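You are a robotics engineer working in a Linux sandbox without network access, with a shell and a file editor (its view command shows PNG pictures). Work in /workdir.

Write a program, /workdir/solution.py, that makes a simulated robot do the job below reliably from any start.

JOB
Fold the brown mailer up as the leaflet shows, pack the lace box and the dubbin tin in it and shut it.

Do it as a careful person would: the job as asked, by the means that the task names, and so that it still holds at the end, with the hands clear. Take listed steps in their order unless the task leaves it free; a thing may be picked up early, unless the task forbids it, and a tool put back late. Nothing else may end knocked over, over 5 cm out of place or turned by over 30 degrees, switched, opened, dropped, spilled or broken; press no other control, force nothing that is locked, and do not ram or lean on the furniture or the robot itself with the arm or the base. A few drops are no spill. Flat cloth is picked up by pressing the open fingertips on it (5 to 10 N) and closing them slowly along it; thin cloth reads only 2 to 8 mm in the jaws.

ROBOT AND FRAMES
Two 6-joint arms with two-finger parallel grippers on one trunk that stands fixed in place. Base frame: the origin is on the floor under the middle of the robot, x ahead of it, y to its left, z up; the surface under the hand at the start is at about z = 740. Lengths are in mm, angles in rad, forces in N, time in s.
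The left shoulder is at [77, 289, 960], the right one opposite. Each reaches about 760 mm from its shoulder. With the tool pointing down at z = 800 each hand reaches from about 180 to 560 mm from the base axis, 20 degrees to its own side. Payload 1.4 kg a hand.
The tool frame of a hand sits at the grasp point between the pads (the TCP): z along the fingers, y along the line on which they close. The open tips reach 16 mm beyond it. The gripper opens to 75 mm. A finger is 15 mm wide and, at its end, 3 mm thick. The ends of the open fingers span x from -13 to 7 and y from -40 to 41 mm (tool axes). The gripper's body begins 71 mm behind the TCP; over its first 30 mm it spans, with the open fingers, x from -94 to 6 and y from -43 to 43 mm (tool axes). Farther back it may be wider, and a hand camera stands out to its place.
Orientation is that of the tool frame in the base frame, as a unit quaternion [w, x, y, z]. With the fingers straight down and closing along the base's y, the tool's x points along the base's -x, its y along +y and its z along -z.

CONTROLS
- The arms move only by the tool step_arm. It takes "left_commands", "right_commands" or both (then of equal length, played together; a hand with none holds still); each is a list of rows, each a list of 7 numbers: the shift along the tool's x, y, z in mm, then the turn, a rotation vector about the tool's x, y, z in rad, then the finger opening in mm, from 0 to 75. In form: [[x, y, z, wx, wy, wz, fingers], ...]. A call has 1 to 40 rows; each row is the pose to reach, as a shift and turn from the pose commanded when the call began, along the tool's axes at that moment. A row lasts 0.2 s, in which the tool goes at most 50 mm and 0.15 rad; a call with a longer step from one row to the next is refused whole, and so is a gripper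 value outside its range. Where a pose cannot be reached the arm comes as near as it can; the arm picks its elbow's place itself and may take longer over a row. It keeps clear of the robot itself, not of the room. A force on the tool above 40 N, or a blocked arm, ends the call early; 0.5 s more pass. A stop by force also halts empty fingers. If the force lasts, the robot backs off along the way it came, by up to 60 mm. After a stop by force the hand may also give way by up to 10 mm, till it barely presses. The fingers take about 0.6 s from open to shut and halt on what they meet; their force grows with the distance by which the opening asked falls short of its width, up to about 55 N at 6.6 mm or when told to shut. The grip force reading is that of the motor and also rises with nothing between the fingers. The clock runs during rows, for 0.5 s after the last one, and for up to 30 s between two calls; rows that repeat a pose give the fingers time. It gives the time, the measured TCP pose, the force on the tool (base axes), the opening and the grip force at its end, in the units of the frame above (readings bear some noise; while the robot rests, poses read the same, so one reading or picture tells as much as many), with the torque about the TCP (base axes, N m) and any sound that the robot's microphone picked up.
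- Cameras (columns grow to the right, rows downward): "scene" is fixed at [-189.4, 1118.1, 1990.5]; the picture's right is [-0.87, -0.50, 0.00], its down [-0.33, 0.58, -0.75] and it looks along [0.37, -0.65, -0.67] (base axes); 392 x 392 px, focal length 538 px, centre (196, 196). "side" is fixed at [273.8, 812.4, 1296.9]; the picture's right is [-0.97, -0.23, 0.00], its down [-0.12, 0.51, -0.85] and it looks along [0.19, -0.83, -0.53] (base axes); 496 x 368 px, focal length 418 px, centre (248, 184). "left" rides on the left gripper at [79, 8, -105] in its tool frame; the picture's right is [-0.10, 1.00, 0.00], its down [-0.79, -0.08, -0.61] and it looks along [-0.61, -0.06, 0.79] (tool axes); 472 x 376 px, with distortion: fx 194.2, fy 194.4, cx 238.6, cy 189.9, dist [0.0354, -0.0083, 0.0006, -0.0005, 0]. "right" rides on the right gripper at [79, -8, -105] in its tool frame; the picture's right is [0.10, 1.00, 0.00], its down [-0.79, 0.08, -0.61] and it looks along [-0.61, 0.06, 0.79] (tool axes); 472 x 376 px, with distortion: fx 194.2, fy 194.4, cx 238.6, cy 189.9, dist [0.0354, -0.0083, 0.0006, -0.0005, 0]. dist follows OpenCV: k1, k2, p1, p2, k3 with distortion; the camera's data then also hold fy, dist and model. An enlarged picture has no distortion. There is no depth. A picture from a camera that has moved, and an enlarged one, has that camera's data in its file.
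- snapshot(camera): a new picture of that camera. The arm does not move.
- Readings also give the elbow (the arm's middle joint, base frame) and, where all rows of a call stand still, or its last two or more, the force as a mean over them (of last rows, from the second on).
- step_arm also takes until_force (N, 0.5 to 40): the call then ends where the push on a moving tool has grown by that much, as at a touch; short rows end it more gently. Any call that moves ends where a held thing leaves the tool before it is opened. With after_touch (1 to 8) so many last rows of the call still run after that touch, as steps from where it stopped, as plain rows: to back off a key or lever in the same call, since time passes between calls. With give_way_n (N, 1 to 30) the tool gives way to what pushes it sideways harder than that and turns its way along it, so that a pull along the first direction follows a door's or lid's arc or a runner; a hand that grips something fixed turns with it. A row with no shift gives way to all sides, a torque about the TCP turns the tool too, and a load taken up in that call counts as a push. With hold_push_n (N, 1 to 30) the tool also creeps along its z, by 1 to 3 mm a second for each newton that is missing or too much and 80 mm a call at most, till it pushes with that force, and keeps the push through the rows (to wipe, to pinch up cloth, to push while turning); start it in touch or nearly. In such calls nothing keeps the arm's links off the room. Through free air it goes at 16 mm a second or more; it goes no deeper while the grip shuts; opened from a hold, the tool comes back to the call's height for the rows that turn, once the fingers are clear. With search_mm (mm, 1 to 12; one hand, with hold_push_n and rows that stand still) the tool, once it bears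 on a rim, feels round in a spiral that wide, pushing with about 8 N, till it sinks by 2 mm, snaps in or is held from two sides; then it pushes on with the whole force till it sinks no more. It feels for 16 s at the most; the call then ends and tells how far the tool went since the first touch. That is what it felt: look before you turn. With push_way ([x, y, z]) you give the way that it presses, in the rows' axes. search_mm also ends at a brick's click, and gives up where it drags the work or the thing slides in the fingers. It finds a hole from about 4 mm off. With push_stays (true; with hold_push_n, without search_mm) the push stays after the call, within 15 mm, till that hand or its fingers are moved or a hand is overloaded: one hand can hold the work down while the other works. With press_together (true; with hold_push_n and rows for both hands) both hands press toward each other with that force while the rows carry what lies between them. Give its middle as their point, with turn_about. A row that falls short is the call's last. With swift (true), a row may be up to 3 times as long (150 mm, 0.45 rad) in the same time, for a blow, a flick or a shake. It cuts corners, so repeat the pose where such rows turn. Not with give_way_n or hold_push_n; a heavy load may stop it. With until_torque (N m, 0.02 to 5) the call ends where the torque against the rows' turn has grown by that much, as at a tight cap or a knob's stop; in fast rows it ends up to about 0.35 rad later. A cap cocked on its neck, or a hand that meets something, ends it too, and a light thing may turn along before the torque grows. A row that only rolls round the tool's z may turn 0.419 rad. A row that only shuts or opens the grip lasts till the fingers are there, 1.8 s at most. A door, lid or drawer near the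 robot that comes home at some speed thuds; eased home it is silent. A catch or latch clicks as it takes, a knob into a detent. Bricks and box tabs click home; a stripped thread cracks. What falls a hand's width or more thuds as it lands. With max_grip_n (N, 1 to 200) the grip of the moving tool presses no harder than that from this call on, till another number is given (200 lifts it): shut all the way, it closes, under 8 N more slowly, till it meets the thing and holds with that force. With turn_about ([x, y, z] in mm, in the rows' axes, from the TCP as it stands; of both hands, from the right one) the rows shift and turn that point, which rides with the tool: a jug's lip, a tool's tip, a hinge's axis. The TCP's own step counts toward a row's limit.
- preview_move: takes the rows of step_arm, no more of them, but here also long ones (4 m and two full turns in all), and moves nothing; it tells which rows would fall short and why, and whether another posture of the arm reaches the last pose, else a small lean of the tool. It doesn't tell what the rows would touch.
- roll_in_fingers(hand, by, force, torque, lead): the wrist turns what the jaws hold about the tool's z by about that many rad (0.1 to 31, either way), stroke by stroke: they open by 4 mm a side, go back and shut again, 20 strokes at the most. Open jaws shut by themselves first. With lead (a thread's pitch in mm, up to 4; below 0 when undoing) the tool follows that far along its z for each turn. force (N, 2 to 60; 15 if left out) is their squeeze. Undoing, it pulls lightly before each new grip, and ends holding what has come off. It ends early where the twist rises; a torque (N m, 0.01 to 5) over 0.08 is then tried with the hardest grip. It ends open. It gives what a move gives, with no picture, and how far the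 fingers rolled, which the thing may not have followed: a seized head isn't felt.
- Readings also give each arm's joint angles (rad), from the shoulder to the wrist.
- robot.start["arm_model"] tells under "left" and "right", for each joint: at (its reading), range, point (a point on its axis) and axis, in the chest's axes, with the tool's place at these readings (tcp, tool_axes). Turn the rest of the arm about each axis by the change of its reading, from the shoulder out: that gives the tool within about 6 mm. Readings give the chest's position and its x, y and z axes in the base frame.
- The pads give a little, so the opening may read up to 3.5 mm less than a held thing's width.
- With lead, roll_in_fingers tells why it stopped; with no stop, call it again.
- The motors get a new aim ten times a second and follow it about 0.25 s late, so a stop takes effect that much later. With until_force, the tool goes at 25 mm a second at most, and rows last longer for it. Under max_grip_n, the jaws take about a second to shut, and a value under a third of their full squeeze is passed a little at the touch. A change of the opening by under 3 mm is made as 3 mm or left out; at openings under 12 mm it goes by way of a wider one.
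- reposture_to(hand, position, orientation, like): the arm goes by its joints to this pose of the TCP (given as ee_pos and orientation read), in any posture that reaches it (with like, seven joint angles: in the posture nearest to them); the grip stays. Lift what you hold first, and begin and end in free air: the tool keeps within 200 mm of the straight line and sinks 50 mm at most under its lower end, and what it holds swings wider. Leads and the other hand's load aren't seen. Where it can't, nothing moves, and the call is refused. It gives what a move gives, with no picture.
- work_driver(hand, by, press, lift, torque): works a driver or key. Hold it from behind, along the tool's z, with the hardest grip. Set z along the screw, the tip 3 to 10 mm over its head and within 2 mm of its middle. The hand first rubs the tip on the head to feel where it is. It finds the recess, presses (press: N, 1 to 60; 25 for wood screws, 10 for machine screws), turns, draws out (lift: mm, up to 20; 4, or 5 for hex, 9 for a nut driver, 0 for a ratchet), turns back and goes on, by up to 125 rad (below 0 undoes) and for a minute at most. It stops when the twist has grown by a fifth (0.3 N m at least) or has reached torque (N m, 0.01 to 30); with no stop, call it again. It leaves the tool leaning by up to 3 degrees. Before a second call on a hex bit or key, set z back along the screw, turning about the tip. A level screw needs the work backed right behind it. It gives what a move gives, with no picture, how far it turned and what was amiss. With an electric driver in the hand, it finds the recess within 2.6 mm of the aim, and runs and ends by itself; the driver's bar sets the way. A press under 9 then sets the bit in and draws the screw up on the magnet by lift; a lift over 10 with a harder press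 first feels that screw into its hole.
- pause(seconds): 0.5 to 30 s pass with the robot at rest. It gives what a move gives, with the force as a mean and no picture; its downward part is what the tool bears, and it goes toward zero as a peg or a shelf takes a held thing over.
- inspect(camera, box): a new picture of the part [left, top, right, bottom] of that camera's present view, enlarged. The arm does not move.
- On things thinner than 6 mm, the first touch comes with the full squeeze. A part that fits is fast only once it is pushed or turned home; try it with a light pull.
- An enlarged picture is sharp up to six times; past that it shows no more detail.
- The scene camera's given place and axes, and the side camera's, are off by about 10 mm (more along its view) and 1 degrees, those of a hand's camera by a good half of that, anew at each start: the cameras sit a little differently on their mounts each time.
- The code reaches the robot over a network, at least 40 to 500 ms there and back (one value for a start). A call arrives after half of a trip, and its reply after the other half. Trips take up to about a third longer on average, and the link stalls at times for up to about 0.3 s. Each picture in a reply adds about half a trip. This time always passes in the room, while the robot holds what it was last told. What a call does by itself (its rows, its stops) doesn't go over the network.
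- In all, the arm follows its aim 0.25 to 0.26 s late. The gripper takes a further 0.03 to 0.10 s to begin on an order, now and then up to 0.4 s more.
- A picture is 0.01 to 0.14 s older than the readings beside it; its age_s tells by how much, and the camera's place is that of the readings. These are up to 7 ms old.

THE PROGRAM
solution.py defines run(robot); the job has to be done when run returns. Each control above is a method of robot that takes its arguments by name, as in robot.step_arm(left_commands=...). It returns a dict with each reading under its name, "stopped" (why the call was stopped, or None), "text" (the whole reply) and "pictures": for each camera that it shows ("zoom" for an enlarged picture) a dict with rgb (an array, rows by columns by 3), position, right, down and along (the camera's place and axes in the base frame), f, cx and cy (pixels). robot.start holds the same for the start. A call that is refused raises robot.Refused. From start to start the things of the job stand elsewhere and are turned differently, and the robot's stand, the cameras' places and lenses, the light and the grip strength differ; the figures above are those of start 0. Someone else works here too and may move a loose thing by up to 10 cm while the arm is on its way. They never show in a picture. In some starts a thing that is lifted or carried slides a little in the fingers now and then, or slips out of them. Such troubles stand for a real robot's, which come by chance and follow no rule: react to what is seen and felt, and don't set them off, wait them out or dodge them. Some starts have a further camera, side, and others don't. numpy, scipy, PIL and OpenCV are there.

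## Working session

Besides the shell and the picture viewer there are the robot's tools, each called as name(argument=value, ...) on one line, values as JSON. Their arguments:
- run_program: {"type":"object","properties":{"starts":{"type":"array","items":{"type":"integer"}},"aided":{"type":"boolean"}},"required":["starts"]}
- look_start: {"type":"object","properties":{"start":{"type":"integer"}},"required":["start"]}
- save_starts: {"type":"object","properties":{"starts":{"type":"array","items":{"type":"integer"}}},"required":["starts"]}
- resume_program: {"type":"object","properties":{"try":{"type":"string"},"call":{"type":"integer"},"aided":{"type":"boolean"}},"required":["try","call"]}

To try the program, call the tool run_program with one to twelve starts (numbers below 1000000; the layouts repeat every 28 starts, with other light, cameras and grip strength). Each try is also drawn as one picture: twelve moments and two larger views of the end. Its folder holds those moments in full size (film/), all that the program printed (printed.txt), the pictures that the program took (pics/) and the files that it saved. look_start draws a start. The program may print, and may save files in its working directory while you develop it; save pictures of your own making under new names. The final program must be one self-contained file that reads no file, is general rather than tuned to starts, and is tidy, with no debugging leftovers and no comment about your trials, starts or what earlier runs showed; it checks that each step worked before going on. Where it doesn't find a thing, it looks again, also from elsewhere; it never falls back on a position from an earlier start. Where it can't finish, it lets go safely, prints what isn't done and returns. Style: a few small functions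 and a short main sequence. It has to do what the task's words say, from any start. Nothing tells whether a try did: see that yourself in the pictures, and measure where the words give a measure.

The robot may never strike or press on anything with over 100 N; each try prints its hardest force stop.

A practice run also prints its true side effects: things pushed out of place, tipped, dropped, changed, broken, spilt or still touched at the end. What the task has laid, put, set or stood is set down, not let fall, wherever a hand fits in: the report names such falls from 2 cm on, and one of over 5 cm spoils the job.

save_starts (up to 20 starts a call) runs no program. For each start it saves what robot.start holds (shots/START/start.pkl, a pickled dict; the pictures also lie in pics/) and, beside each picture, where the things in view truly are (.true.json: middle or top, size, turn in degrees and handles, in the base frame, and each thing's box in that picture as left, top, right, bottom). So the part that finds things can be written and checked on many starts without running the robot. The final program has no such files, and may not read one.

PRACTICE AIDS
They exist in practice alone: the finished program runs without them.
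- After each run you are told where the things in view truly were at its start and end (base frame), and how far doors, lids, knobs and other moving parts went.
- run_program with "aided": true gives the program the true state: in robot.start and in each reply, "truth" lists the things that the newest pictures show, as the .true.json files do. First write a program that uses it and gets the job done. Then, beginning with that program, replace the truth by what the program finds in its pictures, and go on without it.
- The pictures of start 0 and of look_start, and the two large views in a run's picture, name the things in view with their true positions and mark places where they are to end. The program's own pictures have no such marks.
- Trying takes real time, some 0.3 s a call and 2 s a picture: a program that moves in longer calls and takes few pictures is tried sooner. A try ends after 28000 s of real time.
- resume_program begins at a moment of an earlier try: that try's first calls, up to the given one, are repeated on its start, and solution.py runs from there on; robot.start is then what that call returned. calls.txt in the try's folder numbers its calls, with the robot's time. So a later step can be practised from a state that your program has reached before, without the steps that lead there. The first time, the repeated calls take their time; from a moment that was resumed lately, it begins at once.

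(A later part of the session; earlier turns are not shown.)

```bash
cd /workdir && cat src/c_vis.py src/d_card.py src/e_see.py
```

```text
# ---------------------------------------------------------------- the flat blank and the cameras

TABLE, CARD = 740., 3.
HALF = np.array([
    (0, -111), (7, -113.5), (10.5, -121.7), (95, -121.7), (95, -120), (125, -118), (150, -103.5), (150, -66), (146, -62),
    (98, -62), (98, -60.3), (161.5, -60.3), (161.5, -56.8), (229, -53.8), (229, -43), (232, -42), (232, -22), (229, -21),
    (229, 21), (232, 22), (232, 42), (229, 43), (229, 53.8), (161.5, 56.8), (161.5, 60.3), (98, 60.3), (98, 62), (146, 62),
    (150, 66), (150, 103.5), (125, 118), (95, 120), (88, 123), (101, 128.5), (113, 137.5), (128, 153.5), (141, 173),
    (141, 212), (88, 229), (87.5, 236.4), (82, 236.4), (82, 275), (80, 283), (76, 289), (70, 292.5), (63, 293.5), (0, 293.5)])
OUTLINE = np.vstack([HALF, (HALF * [-1, 1])[-2:0:-1]])


def camera_pose(c):
    return pose(c['position'], Rotation.from_matrix(np.c_[c['right'], c['down'], c['along']]).as_matrix())


def pixels(c, P):
    """Projects points given in the camera's frame."""
    z = np.maximum(P[..., 2], 1.)
    x, y = P[..., 0] / z, P[..., 1] / z
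    if 'dist' in c:
        k, r = c['dist'], np.minimum(x * x + y * y, 3.)
        g = 1 + k[0] * r + k[1] * r * r
        x, y = x * g + 2 * k[2] * x * y + k[3] * (r + 2 * x * x), y * g + k[2] * (r + 2 * y * y) + 2 * k[3] * x * y
    return np.stack([c['f'] * x + c['cx'] - .5, c.get('fy', c['f']) * y + c['cy'] - .5], -1)


def sample(image, u):
    return map_coordinates(image, [u[..., 1], u[..., 0]], order=1, cval=np.nan)


def balance(c):
    """The gains of red, green and blue that take a camera's colour cast off the teal table."""
    rgb = c['rgb'] + 2.
    red, _, blue = np.log(rgb / rgb[..., 1:2]).T
    table = ((red < -.25) & (abs(blue) < .2)).T & (rgb[..., 1] > 50)
    return np.array([64, 97, 92]) / np.median(rgb[table], 0) if table.sum() > 500 else np.ones(3)


def shades(c):
    """How brown (above 0) or teal (below 0) each pixel is, its red level, and how blue (above 0) or yellow it is."""
    if 'shades' not in c:
        red, green, blue = cv2.split(cv2.GaussianBlur(c['rgb'].astype(np.float32), (0, 0), .6))
        total = red + green + blue + 20
        c['shades'] = (red - green) / total, red, (blue - green) / total
    return c['shades']


def rim(polygon, step=4.):
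    """Points along the longer edges of a polygon, with their outward normals."""
    P, N = [], []
    for a, b in zip(polygon, np.roll(polygon, -1, 0)):
        length = norm(b - a)
        if length >= 8:
            n = int(length / step)
            P += [[*(a + (b - a) * (k + .5) / n), 0] for k in range(n)]
            N += [[(b - a)[1] / length, (a - b)[0] / length, 0]] * n
    return np.array(P), np.array(N)


def across(c, X, P, along, out, reach):
    """Short pixel lines across a model's edge: their middles, directions, offsets and points."""
    u = pixels(c, apply(X, P))
    t = pixels(c, apply(X, P + along)) - u
    n = np.c_[t[:, 1], -t[:, 0]] / (norm(t, axis=1)[:, None] + 1e-9)
    n *= np.sign(((pixels(c, apply(X, P + out)) - u) * n).sum(1))[:, None]
    s = np.arange(-reach - 4, reach + 4.1, .5)
    return u, n, s[8:-8], u[:, None] + n[:, None] * s[None, :, None]


def peak(d, s):
    """The offset and height of the top of each row of d."""
    d = np.nan_to_num(d)
    i, k = np.arange(len(d)), np.clip(d.argmax(1), 1, d.shape[1] - 2)
    a, b, c = d[i, k - 1], d[i, k], d[i, k + 1]
    return s[k] + .25 * np.clip((a - c) / np.minimum(a - 2 * b + c, -1e-6), -1, 1), b


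def card_edges(c, X, P, N, reach):
    """Where the picture turns from card to table across these edge points."""
    u, n, s, lines = across(c, X, P, np.cross([0, 0, 1], N), N, reach)
    hue, red = (sample(m, lines) for m in shades(c)[:2])
    drop = np.where((hue[:, 2:-14] > .02) & (hue[:, 16:] < -.05), 1 - red[:, 9:-7] / red[:, 7:-9], 0)
    offset, height = peak(drop, s)
    ok = (height > .08) & (apply(X, P)[:, 2] > 20)
    return P[ok], (u + n * offset[:, None])[ok], n[ok]


def edge_misses(c, X, edges):
    P, found, n = edges
    return ((pixels(c, apply(X, P)) - found) * n).sum(1)


def fit_outline(c, X, reaches=(26, 20, 14, 10, 6, 4, 3, 2)):
    """Refines X, the flat blank in the camera's frame; also gives the weight matrix of its error."""
    P, N = rim(OUTLINE)
    P, N = (v[(abs(abs(P[:, 1]) - 61) > 2) | (abs(P[:, 0]) > 150)] for v in (P, N))
    for reach in reaches:
        edges = card_edges(c, X, P, N, reach)
        if len(edges[0]) < 70:
            return None
        hold = np.repeat([reach * .1 if reach > 5 else .02, .05], 3)
        fit = least_squares(lambda x: np.r_[edge_misses(c, twist(x) @ X, edges), x * hold], np.zeros(6), loss='cauchy', f_scale=reach / 5)
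        X = twist(fit.x) @ X
    if np.median(abs(fit.fun[:-6])) > .5:
        return None
    spread = inv(fit.jac.T @ fit.jac) * 1.5 ** 2 + np.diag([.6, .6, .6, .15, .15, .15]) ** 2
    return X, np.linalg.cholesky(inv(spread)).T


def finger_edges(arm, pictures):
    """The outline of the open fingers in the hand's pictures, which ties the camera to the fingertips."""
    c = pictures[0]
    green = cv2.GaussianBlur(np.mean([p['rgb'][..., 1] for p in pictures], 0), (0, 0), .6)
    z = np.r_[np.arange(-24., -3, 2), np.arange(-62., -31, 2)]
    side = np.c_[0 * z + 6, 37.5 + np.interp(z, [-68, -27, 0], [24.4, 7.4, 3.1]), z]
    slope = np.c_[0 * z, np.where(z > -27, -.16, -.41), 0 * z + 1]
    P = np.vstack([side, [(6, 39.2, .3)] * 6])
    along = np.vstack([slope, [(0, 1, 0)] * 6])
    out = np.array([(0, 1, 0)] * len(z) + [(0, 0, 1)] * 6)
    P, along, out = (np.vstack([v, v * [1, -1, 1]]) for v in (P, along, out))
    X = inv(arm.mount())
    for reach in (24, 16, 10, 5, 3):
        u, n, s, lines = across(c, X, P, along, out, reach)
        g = sample(green, lines)
        offset, height = peak((g[:, 10:-6] - g[:, 6:-10]) / g[:, 6:-10], s)
        ok = (height > .1) & ((out[:, 2] == 0) | (reach < 12))
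        edges = P[ok], (u + n * offset[:, None])[ok], n[ok]
        fit = least_squares(lambda x: np.r_[edge_misses(c, twist(x) @ X, edges), x * np.repeat([.1, .5], 3)], np.zeros(6), loss='cauchy', f_scale=reach / 5)
        X = twist(fit.x) @ X
    return edges


def on_table(x):
    """The mailer's frame from its place and heading: x to its right, y to its back, z up from the top of its floor."""
    return pose((x[0], x[1], TABLE + CARD), rz(x[2]))


def calibrate(rig, series):
    """Fits both arms' errors to series of views (picture, blank in the camera, weight), in each of which the blank lay still.
    Gives the blank's place in the last series and how far each of its views disagrees."""
    own = {h: [c for views in series for c, _, _ in views if c['hand'] == h] for h in SIDE}
    fingers = {h: finger_edges(rig.arms[h], own[h]) for h in SIDE}
    places = [rig.eye(views[0][0]) @ views[0][1] for views in series]

    def misses(x):
        e = {'left': x[:17], 'right': x[17:34]}
        out = [np.r_[e[h] / Arm.SPREAD, edge_misses(own[h][0], inv(arm.mount(e[h])), fingers[h])] for h, arm in rig.arms.items()]
        for views, place in zip(series, x[34:].reshape(-1, 3)):
            out += [W @ untwist(inv(rig.eye(c, e[c['hand']])) @ on_table(place) @ inv(X)) for c, X, W in views]
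        return np.concatenate(out)

    first = np.concatenate([arm.errors for arm in rig.arms.values()] + [(*M[:2, 3], heading(M)) for M in places])
    fit = least_squares(misses, first, loss='soft_l1', f_scale=1.5, ftol=1e-4, max_nfev=40)
    rig.arms['left'].errors, rig.arms['right'].errors = fit.x[:17], fit.x[17:34]
    return on_table(fit.x[-3:]), np.sqrt((fit.fun[-6 * len(series[-1]):].reshape(-1, 6) ** 2).mean(1))


def hand(h, p, lean=0., tip=0., roll=0.):
    """A fingertip pose, written for the right hand (the left is its mirror image) with x to the right and y ahead.
    At rest the fingers point down and the camera faces the robot. roll swings the camera to the hand's own side,
    then tip points the fingers away from the robot and lean points them at the middle."""
    s = -SIDE[h]
    return pose((s * p[0], p[1], p[2]), ry(s * lean) @ rx(tip) @ rz(s * roll + 90) @ DOWN)


# ---------------------------------------------------------------- the mailer's panels

def panels():
    """Each panel's parent, a point of its crease, its way outward and its outline, all on the flat blank."""
    def whole(half):
        return half + [(-x, y) for x, y in half[::-1]]

    out = {'floor': (None, (0, 0), (0, 1), whole([(98, -59), (98, 59)])),
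           'front': ('floor', (0, -59), (0, -1), whole([(10.5, -121.7), (95, -121.7), (95, -59)])),
           'back': ('floor', (0, 59), (0, 1), whole([(95, 59), (95, 122)])),
           'lid': ('back', (0, 122), (0, 1), whole([(87.5, 122), (87.5, 236.4)])),
           'tuck': ('lid', (0, 236.4), (0, 1), whole([(82, 236.4), (82, 275), (76, 289), (63, 293.5)]))}
    ear = [(95, 62), (146, 62), (150, 66), (150, 103.5), (125, 118), (95, 120)]
    for h, s in SIDE.items():
        for name, parent, shape in (
                ('outer', 'floor', [(98.3, -60.3), (161.3, -60.3), (161.3, 60.3), (98.3, 60.3)]),
                ('top', h + ' outer', [(161.3, -56.8), (168.1, -56.8), (168.1, 56.8), (161.3, 56.8)]),
                ('inner', h + ' top', [(168.1, -56.5), (229, -53.8), (229, 53.8), (168.1, 56.5)]),
                ('front ear', 'front', [(x, -y) for x, y in ear[::-1]]), ('back ear', 'back', ear),
                ('wing', 'lid', [(87.3, 123), (101, 128.5), (113, 137.5), (128, 153.5), (141, 173), (141, 212), (87.3, 229)])):
            out[f'{h} {name}'] = (parent, (-s * shape[0][0], 0), (-s, 0), [(-s * x, y) for x, y in shape])
    return out


PANELS = panels()


def folded(name, angles):
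    """The move that takes a panel from the flat blank to its place at these crease angles."""
    parent, point, way, _ = PANELS[name]
    if parent is None:
        return np.eye(4)
    crease = pose((*point, -CARD / 2))
    turn = rot(np.radians(angles.get(name, 0.)) * np.array([way[1], -way[0], 0]))
    return folded(parent, angles) @ crease @ pose(R=turn) @ inv(crease)


# ---------------------------------------------------------------- seeing the part-folded mailer

def counterclockwise(polygon):
    P = np.array(polygon, float)
    return P if cv2.contourArea(P.astype(np.float32), True) > 0 else P[::-1]


RIMS = {name: rim(counterclockwise(panel[3])) for name, panel in PANELS.items()}
CORNERS = {name: np.array([(x, y, z) for x, y in panel[3] for z in (0, -CARD)]) for name, panel in PANELS.items()}


def covered(c, X, angles):
    """The pixels that the mailer would cover, X being its frame as seen from the camera."""
    mask = np.zeros(c['rgb'].shape[:2], np.uint8)
    for name in PANELS:
        P = apply(X @ folded(name, angles), np.vstack([CORNERS[name], RIMS[name][0][::6]]))
        P = P[P[:, 2] > 15]
        if len(P) > 2:
            cv2.fillConvexPoly(mask, cv2.convexHull((pixels(c, P) * 8).astype(np.int32)), 1, shift=3)
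    return mask


def silhouette(c, X, angles, reach, near):
    """For each panel, the rim points that stand against the table, and where the picture shows them."""
    mask, out = covered(c, X, angles), {}
    tint = cv2.GaussianBlur(c['rgb'][..., 0].astype(np.float32) - c['rgb'][..., 1], (0, 0), .7)
    for name, (P, N) in RIMS.items():
        Y, along = X @ folded(name, angles), np.cross([0, 0, 1], N)
        u, n, _, _ = across(c, Y, P, along, N, reach)
        P = P - np.outer(((pixels(c, apply(Y, P - [0, 0, CARD])) - u) * n).sum(1) > 0, [0, 0, CARD])
        u, n, s, lines = across(c, Y, P, along, N, reach)
        hue, t = sample(shades(c)[0], lines), sample(tint, lines)
        offset, height = peak(np.where((hue[:, 4:-12] > .02) & (hue[:, 13:-3] < -.05), t[:, 7:-9] - t[:, 9:-7], 0), s)
        ok = (height > 4) & (apply(Y, P)[:, 2] > 40) & (norm(apply(Y, P), axis=1) < near) & (sample(mask.astype(np.float32), u + 2.5 * n) < .5)
        if ok.any():
            out[name] = P[ok], (u + n * offset[:, None])[ok], n[ok]
    return out


def likeness(views, M, angles):
    """Card that the model covers, less table that it covers."""
    hues = [shades(c)[0][covered(c, inv(E) @ M, angles) > 0] for c, E in views]
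    return sum((hue > .02).sum() - 2 * (hue < -.05).sum() for hue in hues)


def fit_mailer(views, M, angles, doubt, near=600):
    """Refines the mailer's place and the crease angles named in doubt (name: degrees) from views (picture, camera).
    Also gives the spread of the place, in mm at a corner of the floor."""
    angles, names = dict(angles), list(doubt)
    for name in [name for name in names if doubt[name] > 10] * 2:
        tries = angles.get(name, 0) + np.linspace(-1, 1, 21) * 2 * doubt[name]
        angles[name] = max(tries, key=lambda a: likeness(views, M, {**angles, name: a}) - abs(a - tries[10]))
    x0 = np.r_[M[:2, 3], heading(M), [angles.get(name, 0) for name in names]]
    x, spread = x0, np.r_[10, 10, 5, [doubt[name] for name in names]]

    def misses(x, edges, scale):
        now = {**angles, **dict(zip(names, x[3:]))}
        off = [edge_misses(c, inv(E) @ on_table(x) @ folded(name, now), e) for (c, E), own in zip(views, edges) for name, e in own.items()]
        return np.concatenate([(x - x0) / spread] + [np.sign(r) * scale * np.sqrt(np.log1p((r / scale) ** 2)) for r in off])

    for reach in (16, 10, 6, 4, 3):
        edges = [silhouette(c, inv(E) @ on_table(x), {**angles, **dict(zip(names, x[3:]))}, reach, near) for c, E in views]
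        fit = least_squares(misses, x, args=(edges, max(1, reach / 4)), bounds=(x0 - 3 * spread, x0 + 3 * spread), ftol=1e-3)
        x = fit.x
    variance = np.diag(np.linalg.pinv(fit.jac.T @ fit.jac)) * 9
    return on_table(x), {**angles, **dict(zip(names, x[3:]))}, np.sqrt(variance[:3] @ [1, 1, 4])


CELL = 4.
GRID = np.stack(np.meshgrid(np.arange(80., 880, CELL), np.arange(-660., 760, CELL), indexing='ij'), -1)


def from_above(c, E, image, z=TABLE):
    """An image of this picture laid out on the grid of the table; zero where it doesn't show."""
    P = apply(inv(E), np.dstack([GRID, np.full(GRID.shape[:2], z)]))
    return np.nan_to_num(sample(image.astype(np.float32), pixels(c, P))) * (P[..., 2] > 40)


def search_blank(views, turns=range(-180, 180, 4)):
    """The place at which the flat blank's shape best matches the views, and the share of it that agrees."""
    seen = np.clip(sum(from_above(c, E, 1. * (shades(c)[0] > .02) - (shades(c)[0] < -.05)) for c, E in views), -1, 1)
    seen, best = cv2.copyMakeBorder(seen.astype(np.float32), 82, 82, 82, 82, cv2.BORDER_CONSTANT), (0, None)
    for turn in turns:
        shape = np.zeros((165, 165), np.uint8)
        cv2.fillPoly(shape, [np.int32((OUTLINE @ rz(turn)[:2, :2].T / CELL + 82)[:, ::-1] * 8)], 1, shift=3)
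        shape = 2. * shape - cv2.dilate(shape, np.ones((13, 13)))
        score = cv2.matchTemplate(seen, shape.astype(np.float32), cv2.TM_CCORR) / abs(shape).sum()
        if score.max() > best[0]:
            best = score.max(), on_table([*GRID.reshape(-1, 2)[score.argmax()], turn])
    return best[1], best[0]


def free_stretch(views):
    """The x of the table's near edge and of the white leaflet's foot."""
    teal = sum(from_above(c, E, shades(c)[0] < -.06) for c, E in views)
    white = sum(from_above(c, E, (c['rgb'].min(2) > 125) & (abs(shades(c)[2]) < .03)) for c, E in views)
    middle = abs(GRID[..., 1]) < 300
    leaflet = ((white > teal + .5) & middle & (GRID[..., 0] > 520)).sum(1) > 6
    return GRID[((teal > .5) & middle).sum(1) > 25, 0, 0].min(initial=300), GRID[leaflet, 0, 0].min(initial=800)


# ---------------------------------------------------------------- seeing the things to pack

def prism(outline, height):
    return np.array([(x, y, z) for x, y in outline for z in (0, height)], float)


LACE_BOX = dict(name='lace box', hand='right', width=40, squeeze=10, turns=(0, 180), tint=(-1, -.17), waits=(360, -455), way=[26],
                corners=prism([(x, y) for x in (-47.5, 47.5) for y in (-20, 20)], 17))
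TIN = dict(name='dubbin tin', hand='left', width=52, squeeze=18, turns=range(0, 360, 30), tint=(.03, 1), waits=(380, 455), way=[58, 48],
           corners=prism([(26 * np.cos(a), 26 * np.sin(a)) for a in np.radians(range(0, 360, 15))], 18))


def on_plane(c, E, u, z):
    """Where the rays through these pixels meet the level z."""
    K = np.array([[c['f'], 0, c['cx'] - .5], [0, c.get('fy', c['f']), c['cy'] - .5], [0, 0, 1]])
    flat = cv2.undistortPoints(u[:, None].astype(float), K, np.array(c.get('dist', np.zeros(5)), float))[:, 0]
    rays = np.c_[flat, np.ones(len(u))] @ E[:3, :3].T
    return E[:3, 3] + rays * ((z - E[2, 3]) / np.minimum(rays[:, 2], -.05))[:, None]


def fit_item(c, E, item, blob, z):
    """The pose in which the item's outline fits this blob of pixels, and the share of that outline's area that the blob fills."""
    def outline(x):
        u = pixels(c, apply(inv(E) @ pose((*x[:2], z), rz(x[2])), item['corners']))
        return u[cv2.convexHull(u.astype(np.float32), returnPoints=False)[:, 0]]

    def misses(x):
        a = outline(x)
        d = np.roll(a, -1, 0) - a
        out = np.c_[d[:, 1], -d[:, 0]] / (norm(d, axis=1)[:, None] + 1e-9)
        return np.r_[((edge[:, None] - a) * out).sum(2).max(1) + .5, (x - first) / 30]

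    hue, _, blue = (sample(m, blob + 4 * (blob - blob.mean(0)) / (norm(blob - blob.mean(0), axis=1)[:, None] + 1e-9)) for m in shades(c))
    edge = blob[(hue < -.06) | (blue < -.06) & (blue > -.17)]
    (x, y), sides, turn = cv2.minAreaRect(on_plane(c, E, blob, z + 9)[:, :2].astype(np.float32))
    first = np.array([x, y, turn + 90 * (sides[0] < sides[1])])
    fit = least_squares(misses, first, loss='cauchy', max_nfev=30)
    share = cv2.contourArea(cv2.convexHull(blob.astype(np.float32))) / (cv2.contourArea(outline(fit.x).astype(np.float32)) + 1)
    sound = len(edge) > len(blob) / 3 and np.median(abs(fit.fun)) < 1.2 and share < 1.25
    return pose((*fit.x[:2], z), rz(0 if item is TIN else fit.x[2])), share * sound


def see_item(c, E, item, z=TABLE, least=.5):
    """The item's pose, if the picture shows enough of it; z is the level of its foot."""
    blue = shades(c)[2]
    mask = cv2.medianBlur(np.uint8((blue > item['tint'][0]) & (blue < item['tint'][1])), 3)
    blobs = cv2.findContours(cv2.morphologyEx(mask, cv2.MORPH_CLOSE, np.ones((5, 5))), cv2.RETR_EXTERNAL, cv2.CHAIN_APPROX_NONE)[0]
    fits = [fit_item(c, E, item, blob[:, 0] * 1., z) for blob in sorted(blobs, key=len)[-6:] if len(blob) > 30]
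    fits = [(X, share) for X, share in fits if share > least and 100 < X[0, 3] < 800 and abs(X[1, 3]) < 740]
    return max(fits, key=lambda fit: fit[1])[0] if fits else None
```

```bash
cd /workdir && cat src/f_bench.py
```

```text
# ---------------------------------------------------------------- working on the mailer

class Bench(Rig):
    """The arms and the mailer. Places are measured from the middle of the mailer's floor, along those of its axes
    that point most nearly to the moving hand's own side (x) and away from the robot (y)."""

    def __init__(self, robot):
        super().__init__(robot)
        self.M, self.angles, self.series, self.near, self.far = on_table([400, 50, 0]), {}, [], None, None

    @property
    def frame(self):
        return self.M @ pose(R=rz(-90 - 90 * round(heading(self.M) / 90)))

    def spot(self, h, p, tilt, force=(0, 0, 0), pad=0.):
        """The pose that puts the fingertips, or the pad this far outward of their middle, at p, pressing with this force."""
        point = np.array([0, pad * SIDE[h], 0])
        T = self.frame @ hand(h, p, *tilt) @ pose(-point)
        return self.arms[h].pressing(T, self.frame[:3, :3] @ (np.array(force) * [-SIDE[h], 1, 1]), point)

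    def where(self, h, pad=0.):
        return apply(inv(self.frame) @ self.at(h), (0, pad * SIDE[h], 0)) * [-SIDE[h], 1, 1]

    def push(self, h):
        """The force with which the hand pushes."""
        return self.force(h) @ self.frame[:3, :3] * [SIDE[h], -1, -1]

    def travel(self, poses, gaps=None):
        """Swings the hands through free air."""
        self.move({h: self.arms[h].swing(self.arms[h].target(), T) for h, T in poses.items()}, gaps, step=45, turn=.14)

    def rise(self, heights):
        self.move({h: pose((0, 0, up)) @ self.at(h) for h, up in heights.items()}, step=20)

    def hold(self, h, p, tilt, newtons, height=50, brace=0):
        """Comes down on the card and pins it to the table."""
        p = np.array([*p, 0.][:3])
        self.travel({h: self.spot(h, p + [0, 0, height], tilt)}, {h: 0})
        self.move({h: self.spot(h, p + [0, 0, 12], tilt)}, step=20)
        for n in np.arange(0, newtons + 10, 3.):
            self.move({h: self.spot(h, p + [0, 0, 3], tilt, (-brace * n / newtons, 0, -n))}, step=4)
            if -self.push(h)[2] > newtons - 2:
                break

    def lead(self, h, stages, near=3., most=12):
        """Leads the hand through stages (pose, gap), making up for the lag of the soft arm, unless it meets a firm stop."""
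        lag = np.zeros(3)
        for T, gap in stages:
            for _ in range(3):
                self.move({h: pose(lag) @ T}, {h: gap}, step=8, turn=.08)
                miss = (T - self.at(h))[:3, 3]
                if norm(self.push(h)) > most:
                    return False
                if norm(miss) < near:
                    break
                lag = np.clip(lag + .7 * miss, -14, 14)
            note(self, f'lead lag{lag}', h)  #dev
        return True

    def measure(self, hands, doubt=None, near=600):
        """Updates the mailer's place and the doubted crease angles from the hands' cameras."""
        pictures = [self.look(h) for h in hands]
        views = [(c, self.eye(c)) for c in pictures]
        self.M, self.angles, spread = fit_mailer(views, self.M, self.angles, doubt or {}, near)
        return spread


def pin(bench, h, p, up=0., force=(0, 0, 0)):
    """The leaning fingertip over the place p of the table, turned so that the hand stays in reach."""
    swing = SIDE[h] * np.clip((p[0] - 380) * .3, -45, 30)
    return bench.arms[h].pressing(on_table([*p[:2], swing - 90]) @ hand(h, (0, 0, up), 40), np.array(force))


def slide(bench, shift):
    """Slides the flat blank under one fingertip."""
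    start = apply(bench.M, (0, 20, 0))
    h = 'left' if start[1] + shift[1] / 2 > 0 else 'right'
    line = start + np.outer(np.linspace(0, 1.1, int(norm(shift) / 10) + 2), [*shift, 0])
    force = np.array([*(4 * shift / norm(shift)), -10])
    bench.travel({h: pin(bench, h, start, 40), OTHER[h]: lookout(bench, OTHER[h], 230)}, {h: 0})
    bench.move({h: [pin(bench, h, start, up) for up in (20, 6)] + [pin(bench, h, start, 0, (0, 0, -n)) for n in (1, 5, 10)] +
                [pin(bench, h, p, 0, force) for p in line] + [pin(bench, h, line[-1], 0, force * k) for k in (1, .6, .2)] +
                [pin(bench, h, line[-1], up) for up in (15, 50)]}, step=40)
    bench.M = pose((*shift, 0)) @ bench.M


def best_stroke(M, turn, near, far):
    """The hand and the arc along which it can turn the blank the farthest by pushing one of its edges."""
    P, N = rim(OUTLINE, 8)
    best = (0, 0)
    for p, n in zip(P, N):
        lever, start = np.sign(turn) * np.cross(n, p)[2], p + 12 * n
        if lever > 150 and cv2.pointPolygonTest(OUTLINE.astype(np.float32), tuple(start[:2]), True) < -11:
            arc = np.array([M[:3, 3] + rz(a) @ M[:3, :3] @ start for a in np.linspace(0, turn + 4 * np.sign(turn), int(abs(turn) / 3) + 3)])
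            for h, s in SIDE.items():
                fine = (arc[:, 0] > max(207, near + 12)) & (arc[:, 0] < min(563, far - 60))
                fine &= (s * (arc[:, 1] - M[1, 3]) > 70) & (norm(arc[:, :2] - [60, 300 * s], axis=1) < 540)
                count = np.cumprod(fine).sum()
                if (count, lever) > best[:2]:
                    best = count, lever, h, arc[:count]
    return best[2:]


def swivel(bench, turn):
    """Turns the flat blank about one fingertip, which pins its middle, by pushing an edge with the other."""
    h, arc = best_stroke(bench.M, turn, bench.near, bench.far)
    o, middle = OTHER[h], bench.M[:3, 3]

    def at(p, up, force=(0, 0, 0)):
        T = on_table([*p[:2], -90]) @ hand(h, (0, 0, up), 8, np.clip((p[0] - 400) / 5, 0, 30), 35)
        return bench.arms[h].pressing(T, np.array(force))

    pull = np.gradient(arc, axis=0)
    pull = 3 * pull / norm(pull, axis=1)[:, None] - [0, 0, 3]
    pushes = [at(arc[0], up) for up in (25, 10, 2, -3)] + [at(p, -3, f) for p, f in zip(arc[[0, *range(len(arc))]], [(0, 0, -3), *pull])]
    pins = [pin(bench, o, middle, up) for up in (20, 6)] + [pin(bench, o, middle, 0, (0, 0, -n)) for n in np.minimum(7, 1 + 3 * np.arange(len(pushes) - 2))]
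    bench.travel({h: at(arc[0], 50), o: pin(bench, o, middle, 40)}, {h: 0, o: 0})
    bench.move({h: pushes + [at(arc[-1], up) for up in (-3, -3, 10, 50)], o: pins + [pins[-1]] + [pin(bench, o, middle, up) for up in (0, 15, 50)]}, step=45)


def lookout(bench, h, out=150):
    """A pose beside the mailer from which the hand's camera sees it."""
    x, y = np.clip(bench.M[:2, 3], [340, -60], [420, 120])
    return on_table([x, y, -90]) @ hand(h, (out, -30, 130), 15)


def find_blank(bench):
    """Finds the flat blank with the hands' cameras; failing that, from farther off and with the scene camera too."""
    for out, cameras in ((150, SIDE), (280, [*SIDE, 'scene'])):
        bench.travel({h: lookout(bench, h, out) for h in SIDE})
        views = [(c, bench.eye(c)) for c in map(bench.look, cameras)]
        M, share = search_blank(views)
        print(f'   blank {share:.2f}', M[:2, 3], heading(M))  #dev
        if share > .45:
            bench.M = fit_mailer(views[:2], M, {}, {})[0] if bench.series else M
            return
    raise Failed('the flat mailer is not to be seen')


VIEWS = [((110, -40, 130), 0, 0, 0), ((60, 10, 90), 35, 0, 0), ((30, -30, 90), 45, 0, 70), ((60, -20, 110), 10, 25, 100),
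         ((40, -60, 100), 0, 35, 40), ((90, 0, 80), 20, -15, 20), ((110, 20, 90), 20, 0, -50), ((20, 0, 70), 25, -5, 40)]


def aside(h):
    return pose((320, SIDE[h] * 380, 920), DOWN)


def sight_blank(bench, h):
    """Views of the flat blank from several sides."""
    arm, views = bench.arms[h], []
    middle = on_table([*np.clip(bench.M[:2, 3], [370, -60], [430, 110]), -90])
    for T in (middle @ hand(h, *view) for view in VIEWS):
        if arm.solve(T)[1] > .08:
            bench.move({h: arm.swing(arm.target(), T)}, step=40, rest=2)
            c = bench.look(h)
            E = bench.eye(c)
            M = search_blank([(c, E)], heading(bench.M) + np.arange(-8, 9, 4))[0]
            fit = (M is not None and fit_outline(c, inv(E) @ M)) or fit_outline(c, inv(E) @ bench.M)
            views += [(c, *fit)] if fit else []
    bench.travel({h: aside(h)})
    return views


def take_bearings(bench):
    """Calibrates the arms and their cameras on the flat blank, and sees how much room the table has."""
    for _ in range(3):
        bench.travel({h: aside(h) for h in SIDE}, {h: 75 for h in SIDE})
        left, right = sight_blank(bench, 'left'), sight_blank(bench, 'right')
        if min(len(left), len(right)) >= 3:
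            M, misses = calibrate(bench, bench.series + [left + right])
            print('   bearings', len(left), len(right), M[:2, 3], heading(M), misses)  #dev
            if np.mean(misses < 2.5) > .75:
                bench.series.append([view for view, miss in zip(left + right, misses) if miss < 2.5])
                bench.M = M if misses.max() < 2.5 else calibrate(bench, bench.series)[0]
                bench.near, bench.far = free_stretch([(c, bench.eye(c)) for views in bench.series for c, _, _ in views])
                return
        find_blank(bench)
    raise Failed('the cameras could not be calibrated on the flat mailer')


def lay_out(bench):
    """Brings the flat blank between the hands with its lid to the left, keeping it off the leaflet."""
    for _ in range(16):
        turn = -heading(bench.M)
        extent = max((OUTLINE @ rz(a)[0, :2]).max() for a in np.linspace(-turn, 0, 20))
        shift = [min(370, bench.far - 22 - extent), -40] - bench.M[:2, 3]
        note(bench, f'lay {shift} {turn:.0f}')  #dev
        if norm(shift) > (14 if abs(turn) < 5 else 35) or shift[0] < -18:
            slide(bench, shift)
        elif abs(turn) >= 5:
            swivel(bench, turn)
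        else:
            return
        find_blank(bench)
    raise Failed('the flat mailer would not slide into place')


def polar(hinge, r, angle, under=0., y=0.):
    """The point of a flap that is r from its hinge (x, z) and so far under it, and the way in which the flap rises."""
    s, c = np.sin(np.radians(angle)), np.cos(np.radians(angle))
    return np.array([hinge[0] + r * c + under * s, y, hinge[1] + r * s - under * c]), np.array([-s, 0, c])


def prise(bench, h, hinge, edge, y, lean, push):
    """The pad of the outer finger pushes a flap's edge toward its hinge and carries it up, till it slips off."""
    def at(p, force=(0, 0, 0)):
        return bench.spot(h, p, (lean,), force, 37.5)

    def arc(angle):
        p, up = polar((hinge, low), edge - hinge, angle, y=y)
        return at(p, up * min(4, angle / 4) + np.array([-up[2], 0, up[0]]) * push * (1 - angle / 150))

    bench.travel({h: at((edge + 9, y, 45))}, {h: 75})
    bench.move({h: [at((edge + 9, y, z)) for z in (20, 8, 3, -1, -3, -5, -6)]}, rest=1)
    low = bench.where(h, 37.5)[2]
    bench.move({h: [at((edge, y, low), (-4, 0, -1)), at((edge, y, low), (-push, 0, -2))]}, step=5)
    for first in (0, 18, 36):
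        bench.move({h: [arc(first + angle) for angle in (6, 12, 18)]}, step=3.5)
        p = bench.where(h, 37.5)
        print('   arc', first + 18, p, bench.push(h))  #dev
        if np.hypot(p[0] - hinge, p[2] - low) < edge - hinge - 12:
            break
    bench.move({h: [at(p + [2, 0, 0]), at((edge + 12, y, p[2] + 5)), at((edge + 20, y, 70))]}, step=15)


def raise_flap(bench, h, name, hinge, edge, y):
    """Creases a flap that lies flat, until the fingertips fit under it."""
    for lean, push in [(8, 24), (30, 14)] * 3:
        prise(bench, h, hinge, edge, y, lean, push)
        bench.travel({h: bench.spot(h, (edge - 25, -10, 85), (40, 20))}, {h: 0})
        bench.angles[name] = 8
        bench.measure((h,), {name: 11}, 260)
        if bench.angles[name] > 8:
            return
    raise Failed(f'the {name} flap would not come off the table')
```

```bash
cd /workdir && cat src/g_fold.py src/h_lid.py src/i_pack.py
```

```text
# ---------------------------------------------------------------- folding

AXIS = -CARD / 2


def sweep(bench, h, arc, hinge=59, y=0, tilt=(53,), step=12, rest=0):
    """Leads the shut fingertips round a crease; the arc lists radius, angle and the crease's moment in N mm."""
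    path = []
    for r, angle, moment in arc:
        p, up = polar((hinge, AXIS), r, angle, np.interp(angle, [0, 30, 100, 140], [0, 4.5, 4.5, 1]), y)
        path.append(bench.spot(h, p, tilt, up * moment / r))
    bench.move({h: path}, step=step, rest=rest)


def overfold(bench, h, first, y):
    """Folds a wall far past upright, so that it springs back to about upright."""
    sweep(bench, h, [(51, angle, 260) for angle in np.linspace(first, 130, 8)], y=y)
    for k in range(16):
        sweep(bench, h, [(52, min(136 + 3.5 * k, 160), 300 + 70 * k)], y=y, step=3)
        x, _, z = bench.where(h)
        print('   over', k, np.degrees(np.arctan2(z - AXIS, x - 59)).round(), bench.push(h), angles(bench))  #dev
        if np.degrees(np.arctan2(z - AXIS, x - 59)) > 152.5 or norm(bench.push(h)) > 32:
            break
    bench.robot.pause(seconds=8)
    note(bench, 'overfold', h)  #dev
    sweep(bench, h, [(49, angle, 0) for angle in (150, 125, 100, 80, 65)], y=y, step=20)
    bench.move({h: [bench.spot(h, (170, y, 35), (50,)), bench.spot(h, (230, y, 60), (40,)), bench.spot(h, (240, y, 120), (30,))]})


def crease_ends(bench):
    """Lifts the front wall and the tuck off the table."""
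    bench.travel({'right': bench.spot('right', (200, -30, 130), (15,))})
    bench.hold('left', (30, -20), (40,), 28, brace=6)
    raise_flap(bench, 'right', 'front', 59, 121.7, -30)
    bench.rise({'left': 80})
    bench.travel({'left': bench.spot('left', (300, -30, 130), (15,))})
    bench.hold('right', (-140, 0), (40,), 28, 70, 6)
    raise_flap(bench, 'left', 'tuck', 236.4, 293.5, 0)
    bench.rise({'right': 80})


def fold_back(bench):
    """The fingertips go under the tuck and raise lid and back wall as one; then they fold the wall alone,
    while the holding hand turns the lid back and out of the way."""
    h, tilt = 'left', (14,)
    bench.hold('right', (28, 0), tilt, 20, 70)
    bench.travel({h: bench.spot(h, (305, 0, 40), (53,))}, {h: 0})
    bench.move({h: bench.spot(h, (300, 0, 3), (53,))}, step=12)
    sweep(bench, h, [(222, 1, 0), (218, 8, 0), (210, 15, 100), (200, 25, 200), (192, 35, 260)] +
          [(187, angle, 260) for angle in np.linspace(47, 108, 6)], rest=12)
    note(bench, 'pass 1', h)  #dev
    sweep(bench, h, [(190, angle, 0) for angle in (90, 72, 55, 40)], step=25)
    bench.move({h: [bench.spot(h, p, (53,)) for p in ((220, 0, 90), (170, 0, 20), (115, 0, 16))]}, step=20)
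    note(bench, 'under', h)  #dev
    overfold(bench, h, 40, 0)
    bench.move({'right': [bench.spot('right', p, tilt) for p in ((28, 0, 3), (35, 0, 50), (160, 0, 110))]})


def fold_front(bench):
    """The left hand comes over the lid and pins the floor; the right folds the front wall."""
    h, tilt = 'right', (0, 20)
    bench.travel({'left': bench.spot('left', (240, -20, 250), (0, 30)), h: bench.spot(h, (220, -25, 110), (45,))})
    bench.move({'left': [bench.spot('left', (10, -20, 250), (0, 30)), bench.spot('left', (10, -10, 60), tilt)]})
    bench.hold('left', (26, -10), tilt, 20, 30)
    note(bench, 'held', 'left')  #dev
    bench.travel({h: bench.spot(h, (140, -25, 45), (53,))}, {h: 0})
    bench.move({h: [bench.spot(h, p, (53,)) for p in ((130, -25, 4), (112, -25, 4))]}, step=12)
    overfold(bench, h, 22, -25)
    bench.move({'left': [bench.spot('left', p, tilt) for p in ((26, -10, 3), (10, -10, 40), (0, -10, 110))]})


def turn_round(bench, place):
    """Takes the front wall between the left fingers and turns the mailer till its lid is away from the robot."""
    h, tilt = 'left', (0, 15)
    bench.travel({h: bench.spot(h, (-70, -35, 100), tilt), 'right': bench.spot('right', (300, -30, 160), (20,))}, {h: 45})
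    bench.move({h: [bench.spot(h, p, tilt) for p in ((-70, -35, 50), (-61, -35, 38))]}, step=15, rest=1)
    bench.move({}, {h: 0}, rest=6, max_grip_n=25)
    note(bench, 'pinched', h)  #dev
    grip, goal = inv(bench.M) @ bench.arms[h].target(), on_table([*place, -90])
    bench.move({h: [pose((0, 0, 1)) @ between(bench.M, goal, t) @ grip for t in np.linspace(.1, 1, 10)]}, turn=.1, rest=2)
    bench.M = goal
    bench.move({}, {h: 45}, rest=2, max_grip_n=200)
    bench.rise({h: 80})


PIN = (10, 15)


def pin_floor(bench, h, p=(22, -8), brace=0):
    """Pins the floor; the hand's body also keeps the lid from coming forward."""
    bench.hold(h, p, PIN, 23, 130, brace)


def unpin_floor(bench, h):
    x, y, _ = bench.where(h)
    bench.move({h: [bench.spot(h, p, PIN) for p in ((x, y, 3), (x, -15, 40), (x, -30, 135), (x, -50, 170), (200, -40, 170))]})


EAR_WAY = [(175, 114, 25), (126, 111, 14), (138, 82, 11), (138, 60, 11), (130, 42, 16), (118, 30, 21), (102, 24, 23), (84, 24, 20), (68, 28, 18), (57, 36, 18)]
EAR_TILTS = {-1: [(50, 12, 90)] * 6 + [(50, 5, 90), (48, -3, 86), (46, -9, 80), (45, -12, 78)],
             1: [(54, 6, 35)] * 6 + [(54, 10, 45), (52, 13, 62), (50, 16, 82), (50, 17, 95)]}


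def fold_ears(bench, h):
    """One fingertip leads each ear round its crease and far past square, so that it springs back to about square.
    It pushes low and rises as it goes, which keeps the ear from rubbing on the side flap."""
    for s, tilts in EAR_TILTS.items():
        way = [bench.spot(h, (x, s * y, z), tilt, (0, s * (x < 60), 0)) for (x, y, z), tilt in zip(EAR_WAY, tilts)]
        bench.travel({h: bench.spot(h, (200, s * 110, 70), tilts[0])}, {h: 0})
        bench.move({h: way[:5]}, step=12)
        note(bench, f'{s} ear half', h)  #dev
        bench.move({h: way[5:]}, step=12, rest=20)
        note(bench, f'{s} ear', h)  #dev
        bench.move({h: [bench.spot(h, (x, s * y, z), tilts[-2]) for x, y, z in ((76, 29, 25), (104, 30, 45), (130, 25, 85), (180, 10, 120))]}, step=15)
        note(bench, f'{s} ear off', h)  #dev


def square_walls(bench, h):
    """Nudges the front wall and, by a wing of the lid, the back wall until their ears stand on the floor."""
    for way, tilt in (([(170, -90, 110), (72, -88, 48), (72, -59, 46), (72, -88, 48), (170, -90, 110)], (50, 12, 90)),
                      ([(190, 150, 135), (122, 150, 122), (122, 100, 122), (122, 135, 122), (190, 135, 135)], (50, 15, 0))):
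        bench.travel({h: bench.spot(h, way[0], tilt)}, {h: 0})
        bench.move({h: [bench.spot(h, p, tilt) for p in way[1:3]]}, step=12)
        note(bench, 'nudge', h)  #dev
        bench.move({h: [bench.spot(h, p, tilt) for p in way[3:]]}, step=12)
        note(bench, 'nudged', h)  #dev


def straddle(bench, h, stages):
    """Leads the inner fingertip through places (x, z, lean, gap, push down) by a side wall, making up for the arm's softness."""
    lag = np.zeros(3)
    for x, z, lean, gap, down in stages:
        goal = np.array([x, -10, z])
        for _ in range(3):
            bench.move({h: bench.spot(h, goal + lag, (lean, 20), (0, 0, -down), -gap / 2)}, {h: gap}, step=8, turn=.08)
            miss = goal - bench.where(h, -bench.reply[h + '_finger_gap'] / 2)
            if norm(miss[::2]) < 2 or norm(bench.push(h)) > 12:
                break
            lag = np.clip(lag + .7 * miss, -12, 12)
        note(bench, f'jaw {x} {z} lag{lag}', h, -gap / 2)  #dev
        if norm(bench.push(h)) > 20:
            return False
    return True


def roll_side(bench, h):
    """Folds the outer wall up against the ears, rolls the inner wall over them with the open jaws and pinches it upright."""
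    tilt = (50, 20)
    bench.travel({h: bench.spot(h, (250, -10, 45), tilt)}, {h: 0})
    bench.move({h: bench.spot(h, (240, -10, 4), tilt)}, step=12)
    sweep(bench, h, [(108, angle, 100) for angle in (3, 12, 25, 40, 55)] + [(98, 68, 100)], 98.3, -10, tilt)
    bench.move({h: bench.spot(h, (126, -10, 88), (44, 20), pad=-20)}, {h: 40}, step=12)
    note(bench, 'side up', h, -20)  #dev
    if straddle(bench, h, ((100, 85, 40, 40, 0), (88, 82, 40, 40, 1), (80, 75, 40, 40, 4), (76, 66, 40, 40, 5), (73, 58, 40, 40, 4),
                           (71, 51, 37, 37, 4), (71, 43, 28, 34, 4), (73, 34, 15, 30, 3), (72, 26, 6, 33, 1), (70, 19, 0, 36, 0))):
        seat_tabs(bench, h)
    bench.rise({h: 70})


def seat_tabs(bench, h):
    """Pinches the rolled wall upright, then eases the grip while pushing down, so that the pads stroke its tabs into their slots."""
    tilt, clicks = (0, 20), bench.clicks
    bench.move({h: [bench.spot(h, (95, -10, z), tilt) for z in (19, 22)]}, {h: 0}, step=3, rest=6)
    note(bench, 'pinched', h)  #dev
    for grip in (200, 26, 19, 13):
        bench.move({h: bench.spot(h, (95, -10, 21), tilt, (0, 0, -22))}, step=3, rest=3, max_grip_n=grip)
        note(bench, f'grip {grip}', h)  #dev
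        if bench.clicks >= clicks + 2:
            break
    bench.move({h: bench.spot(h, bench.where(h), tilt)}, step=5)
    bench.move({}, {h: 30}, rest=3, max_grip_n=200)


def press_home(bench, h, clicks):
    """Presses on the rolled wall's top until it is level and so many clicks have been heard."""
    tilt = (50, 12)
    bench.move({h: bench.spot(h, (76, 0, 82), tilt)}, {h: 0})
    for n in (0, 10, 20, 25, 29, 33, 37):
        bench.move({h: bench.spot(h, (76, 0, 61), tilt, (n / 5, 0, -n))}, step=3, rest=1)
        note(bench, f'press {n}', h)  #dev
        if -bench.push(h)[2] > (15 if bench.clicks >= clicks else 28):
            break
    bench.move({h: [bench.spot(h, p, tilt) for p in ((76, 0, 64), (76, 0, 80), (150, 0, 120))]}, step=12)


# ---------------------------------------------------------------- the lid

OPEN = -27


def lid_point(lid, along, depth, x=0.):
    """The place that lies so far along the lid from its hinge and so far in front of it; lid is its angle from upright."""
    s, c = np.sin(np.radians(lid)), np.cos(np.radians(lid))
    return np.array([x, 59 - along * s - depth * c, 61.5 + along * c - depth * s])


def tuck_point(lid, tuck, r, x, behind=0.):
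    s, c = np.sin(np.radians(tuck)), np.cos(np.radians(tuck))
    return lid_point(lid, 114.4 + r * c + behind * s, r * s - behind * c, x)


def astride(bench, h, p, slope, back=0., pad=0.):
    """The pose in which the jaws, coming from the side, straddle a panel that slopes forward by so much from upright."""
    return bench.frame @ pose(p * [-SIDE[h], 1, 1], rx(slope)) @ hand(h, (0, 0, 0), 60, 0, 90) @ pose((0, -pad * SIDE[h], -back))


def crease_wing(bench, h, tight=15):
    """The near finger sweeps a wing round onto the lid, and the jaws pinch it down, so that it springs back to square."""
    def jaws(x, depth, gap):
        return astride(bench, h, lid_point(OPEN, 58, depth, x), np.interp(x, (78, 110, 170), (-28, -16, -2)), pad=-gap / 2), gap

    bench.travel({h: jaws(190, -5, 56)[0]}, {h: 56})
    bench.move({h: [jaws(165, -20, 56)[0], jaws(126, -18, 56)[0]]}, step=14)
    if bench.lead(h, [jaws(122, 8, 56), jaws(110, 24, 56), jaws(94, 32, 56), jaws(78, 33, 56), jaws(70, 33, 40), jaws(54, 29, 34)]):
        bench.move({h: jaws(54, tight - 1.5, tight)[0]}, {h: tight}, step=5, rest=22)
        note(bench, 'pinched', h)  #dev
    bench.move({h: jaws(60, 36, 48)[0]}, {h: 48}, step=8)
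    bench.move({h: [jaws(x, 36, 48)[0] for x in (110, 190)]}, step=14)
    note(bench, 'wing off', h)  #dev


def crease_tuck(bench, h):
    """Takes the tuck by its corner and folds it past square."""
    def grip(lid, tuck, back=0):
        return astride(bench, h, tuck_point(lid, tuck, 28, 63), max(lid + tuck, back / 8 - 5), back)

    bench.travel({h: grip(OPEN, 12, 75)}, {h: 56})
    bench.move({h: grip(OPEN, 12)}, step=14, rest=1)
    bench.move({}, {h: 0}, rest=6, max_grip_n=25)
    note(bench, 'gripped', h)  #dev
    bench.move({h: [grip(lid, tuck) for lid, tuck in zip(np.linspace(OPEN, -38, 9), np.linspace(12, 108, 9))]}, turn=.1, rest=16)
    note(bench, 'folded', h)  #dev
    bench.move({h: [grip(-35, 86), grip(-30, 62)]}, turn=.1)
    bench.move({}, {h: 40}, rest=3, max_grip_n=200)
    bench.move({h: grip(-30, 62, 90)}, step=14)
    note(bench, 'tuck off', h)  #dev


def lower_lid(bench, h):
    """Pushes the lid half way down, which takes its wings inside the side walls."""
    tilt = (55, 0)
    bench.travel({h: bench.spot(h, lid_point(OPEN, 92, -30, 150), tilt)}, {h: 0})
    bench.move({h: bench.spot(h, lid_point(OPEN, 92, -30, 50), tilt)}, step=16)
    for lid in (-20, 0, 15, 30, 45, 60):
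        bench.move({h: bench.spot(h, lid_point(lid, 92, -5, 50), tilt)}, step=9)
        note(bench, f'lid {lid}', h)  #dev
    bench.move({h: [bench.spot(h, lid_point(35, 100, -25, x), tilt) for x in (60, 130)]}, step=14)
    note(bench, 'let go', h)  #dev


def tuck_in(bench, h, x=-35):
    """The open jaws straddle the lid's front crease: one finger folds the tuck under, the other lowers the lid."""
    def jaws(lid, tuck):
        gap = np.interp(tuck, (75, 113), (75, 43))
        return bench.spot(h, tuck_point(lid, tuck, 33, x, 2), (14, max(lid + tuck / 2 - 90, 5), 90), pad=-gap / 2), gap

    def on_lid(lid, gap, newtons=0):
        return bench.spot(h, lid_point(lid, 85, -3, x + lid - 70), (14, 15, 90), (0, 0, -newtons), gap / 2)

    bench.travel({h: pose((0, 0, 20)) @ jaws(25, 50)[0]}, {h: 75})
    bench.lead(h, [jaws(*angles) for angles in ((38, 60), (52, 66), (53, 82), (53, 98), (53, 113), (60, 113), (68, 113))])
    bench.move({h: on_lid(70, 43)}, step=7)
    note(bench, 'turned', h, 21.5)  #dev
    bench.move({h: on_lid(71, 70)}, {h: 70}, step=5)
    for lid, n in ((80, 0), (90, 3), (90, 12)):
        bench.move({h: on_lid(lid, 70, n)}, step=5, rest=3)
        note(bench, f'press {lid} {n}', h, 35)  #dev
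    bench.move({h: [on_lid(89, 70), pose((0, 0, 90)) @ on_lid(89, 70)]}, step=12)
    note(bench, 'off', h)  #dev


def pin_wall(bench, h):
    bench.hold(h, (94, 0, 61), (50, 5), 22, 45)
# ---------------------------------------------------------------- packing

HULL = np.array([(x, s * y, z) for x, y, z in ((6, 62, -68), (-94, 43, -95), (120, 25, -140), (-114, 30, -150)) for s in (-1, 1)])
SEARCH = [((330, -20, 190), 0, 20), ((300, 70, 180), 0, 45), ((470, -70, 190), 0, 5), ((170, 0, 230), 0, 25)]


def above(T, up):
    return pose((0, 0, up)) @ T


def find_item(bench, item):
    """Looks for the item from one place after another."""
    h = item['hand']
    for view in SEARCH:
        bench.travel({h: on_table([400, 0, -90]) @ hand(h, *view)}, {h: 75})
        c = bench.look(h)
        X = see_item(c, bench.eye(c), item)
        if X is not None:
            return X
    raise Failed(f'the {item["name"]} is not to be seen')


def grasp_pose(bench, item, X):
    """The easiest upright grasp of the item that keeps the hand off the robot's platform, if there is one."""
    def ease(T):
        P, (q, margin) = apply(T, HULL), arm.solve(T)
        return -1 if ((P[:, 0] < 165) & (P[:, 2] < 890)).any() else min(margin, arm.solve(above(T, 60))[1], .4) - .03 * abs(q[5])

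    arm = bench.arms[item['hand']]
    T = max((X @ pose((0, 0, 4), rz(turn) @ DOWN) for turn in item['turns']), key=ease)
    return T if ease(T) > .06 else None


def draw_in(bench, item, X):
    """Slides an item that lies too near or too far for a grasp under one fingertip."""
    def at(p, up, force=(0, 0, 0)):
        x, y = p - (60, 300 * SIDE[h])
        tip = np.interp(np.hypot(x, y), (170, 330, 480, 620), (-18, 0, 18, 42))
        return bench.arms[h].pressing(on_table([*p, np.degrees(np.arctan2(y, x)) - 90]) @ hand(h, (0, 0, 16 + up), 0, tip, 20), np.array(force))

    h, start = item['hand'], X[:2, 3]
    way = (item['waits'] - start) / norm(item['waits'] - start)
    line = start + np.outer(np.linspace(0, 140, 15), way)
    bench.travel({h: at(start, 45)}, {h: 0})
    bench.move({h: [at(start, up) for up in (20, 8, 2)] + [at(start, 0, (0, 0, -n)) for n in (2, 6)] +
                [at(p, 0, (*2 * way, -6)) for p in line] + [at(line[-1], up) for up in (0, 15, 50)]})


def holds(bench, item):
    return abs(bench.reply[item['hand'] + '_finger_gap'] - item['width']) < 7


def let_go(bench, item, up):
    h = item['hand']
    bench.move({}, {h: item['width'] + 14}, rest=3, max_grip_n=200)
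    bench.move({h: [above(bench.arms[h].target(), z) for z in (20, up)]}, step=20)


def pick(bench, item, X):
    """Takes the item off the table, looking again from just above it."""
    h = item['hand']
    for _ in range(8):
        T = grasp_pose(bench, item, X)
        if T is None:
            draw_in(bench, item, X)
            X = find_item(bench, item)
            continue
        bench.travel({h: above(T, 55)}, {h: 75})
        c = bench.look(h)
        before, X = X, see_item(c, bench.eye(c), item)
        note(bench, f'pick {before[:2, 3]} {None if X is None else (X[:2, 3], round(heading(X)))} ' + things(bench))  #dev
        X = find_item(bench, item) if X is None else X
        T = grasp_pose(bench, item, X)
        if T is None or norm((inv(T) @ bench.at(h))[:2, 3]) > 22 or abs(heading(inv(T) @ bench.at(h))) > 35:
            continue
        if bench.lead(h, [(above(T, 25), 75), (T, 75)], 2):
            bench.move({}, {h: 0}, rest=7, max_grip_n=item['squeeze'])
            if holds(bench, item):
                return bench.move({h: above(bench.arms[h].target(), 13)}, step=7)
            bench.move({}, {h: 75}, rest=3, max_grip_n=200)
        bench.rise({h: 55})
    raise Failed(f'the {item["name"]} could not be picked up')


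def clear_away(bench, item):
    """Sets the item down to one side, unless it is out of the way already."""
    h, T = item['hand'], pose((*item['waits'], TABLE + 4), DOWN)
    for _ in range(4):
        X = find_item(bench, item)
        if abs(X[1, 3]) > 420:
            return
        pick(bench, item, X)
        if not bench.move({h: above(T, 13)}, step=20) and holds(bench, item):
            bench.move({h: above(T, -1)}, step=5, rest=1)
        let_go(bench, item, 60)
    raise Failed(f'the {item["name"]} could not be moved out of the way')


def bring_in(bench, item):
    """Carries the held item over the side wall and lowers it to the floor, allowing for how it sits in the fingers."""
    def at(x, z):
        return bench.spot(h, (x, 1, z), (0, 0, 90)) @ pose(-seat), 0

    h, seat = item['hand'], np.zeros(3)
    if bench.move({h: [at(250, 13)[0], at(190, 85)[0]]}, step=20, rest=1) or not holds(bench, item):
        return
    c, T = bench.look(h), bench.at(h)
    X = see_item(c, bench.eye(c), item, T[2, 3] - 4, .3)
    seat = seat if X is None else np.clip(apply(inv(T), X[:3, 3]), -30, 30) * [1, 0, 0]
    note(bench, f'seat {seat} {X is None} ' + things(bench), h)  #dev
    if not bench.move({h: at(item['way'][0], 85)[0]}, step=20) and holds(bench, item):
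        bench.lead(h, [at(item['way'][0], z) for z in (75, 26)] + [at(x, 6) for x in item['way']], 1.5, 8)
        bench.move({h: above(bench.arms[h].target(), -4)}, rest=1)


def pack(bench, item):
    h = item['hand']
    for _ in range(4):
        pick(bench, item, find_item(bench, item))
        bring_in(bench, item)
        let_go(bench, item, 110)
        c = bench.look(h)
        X = see_item(c, bench.eye(c), item, TABLE + CARD, .3)
        note(bench, f'packed {None if X is None else apply(inv(bench.M), X[:3, 3])} ' + things(bench))  #dev
        if X is not None and (abs(apply(inv(bench.M), X[:3, 3])[:2]) < [80, 50]).all():
            return
    raise Failed(f'the {item["name"]} is not in the mailer')
```

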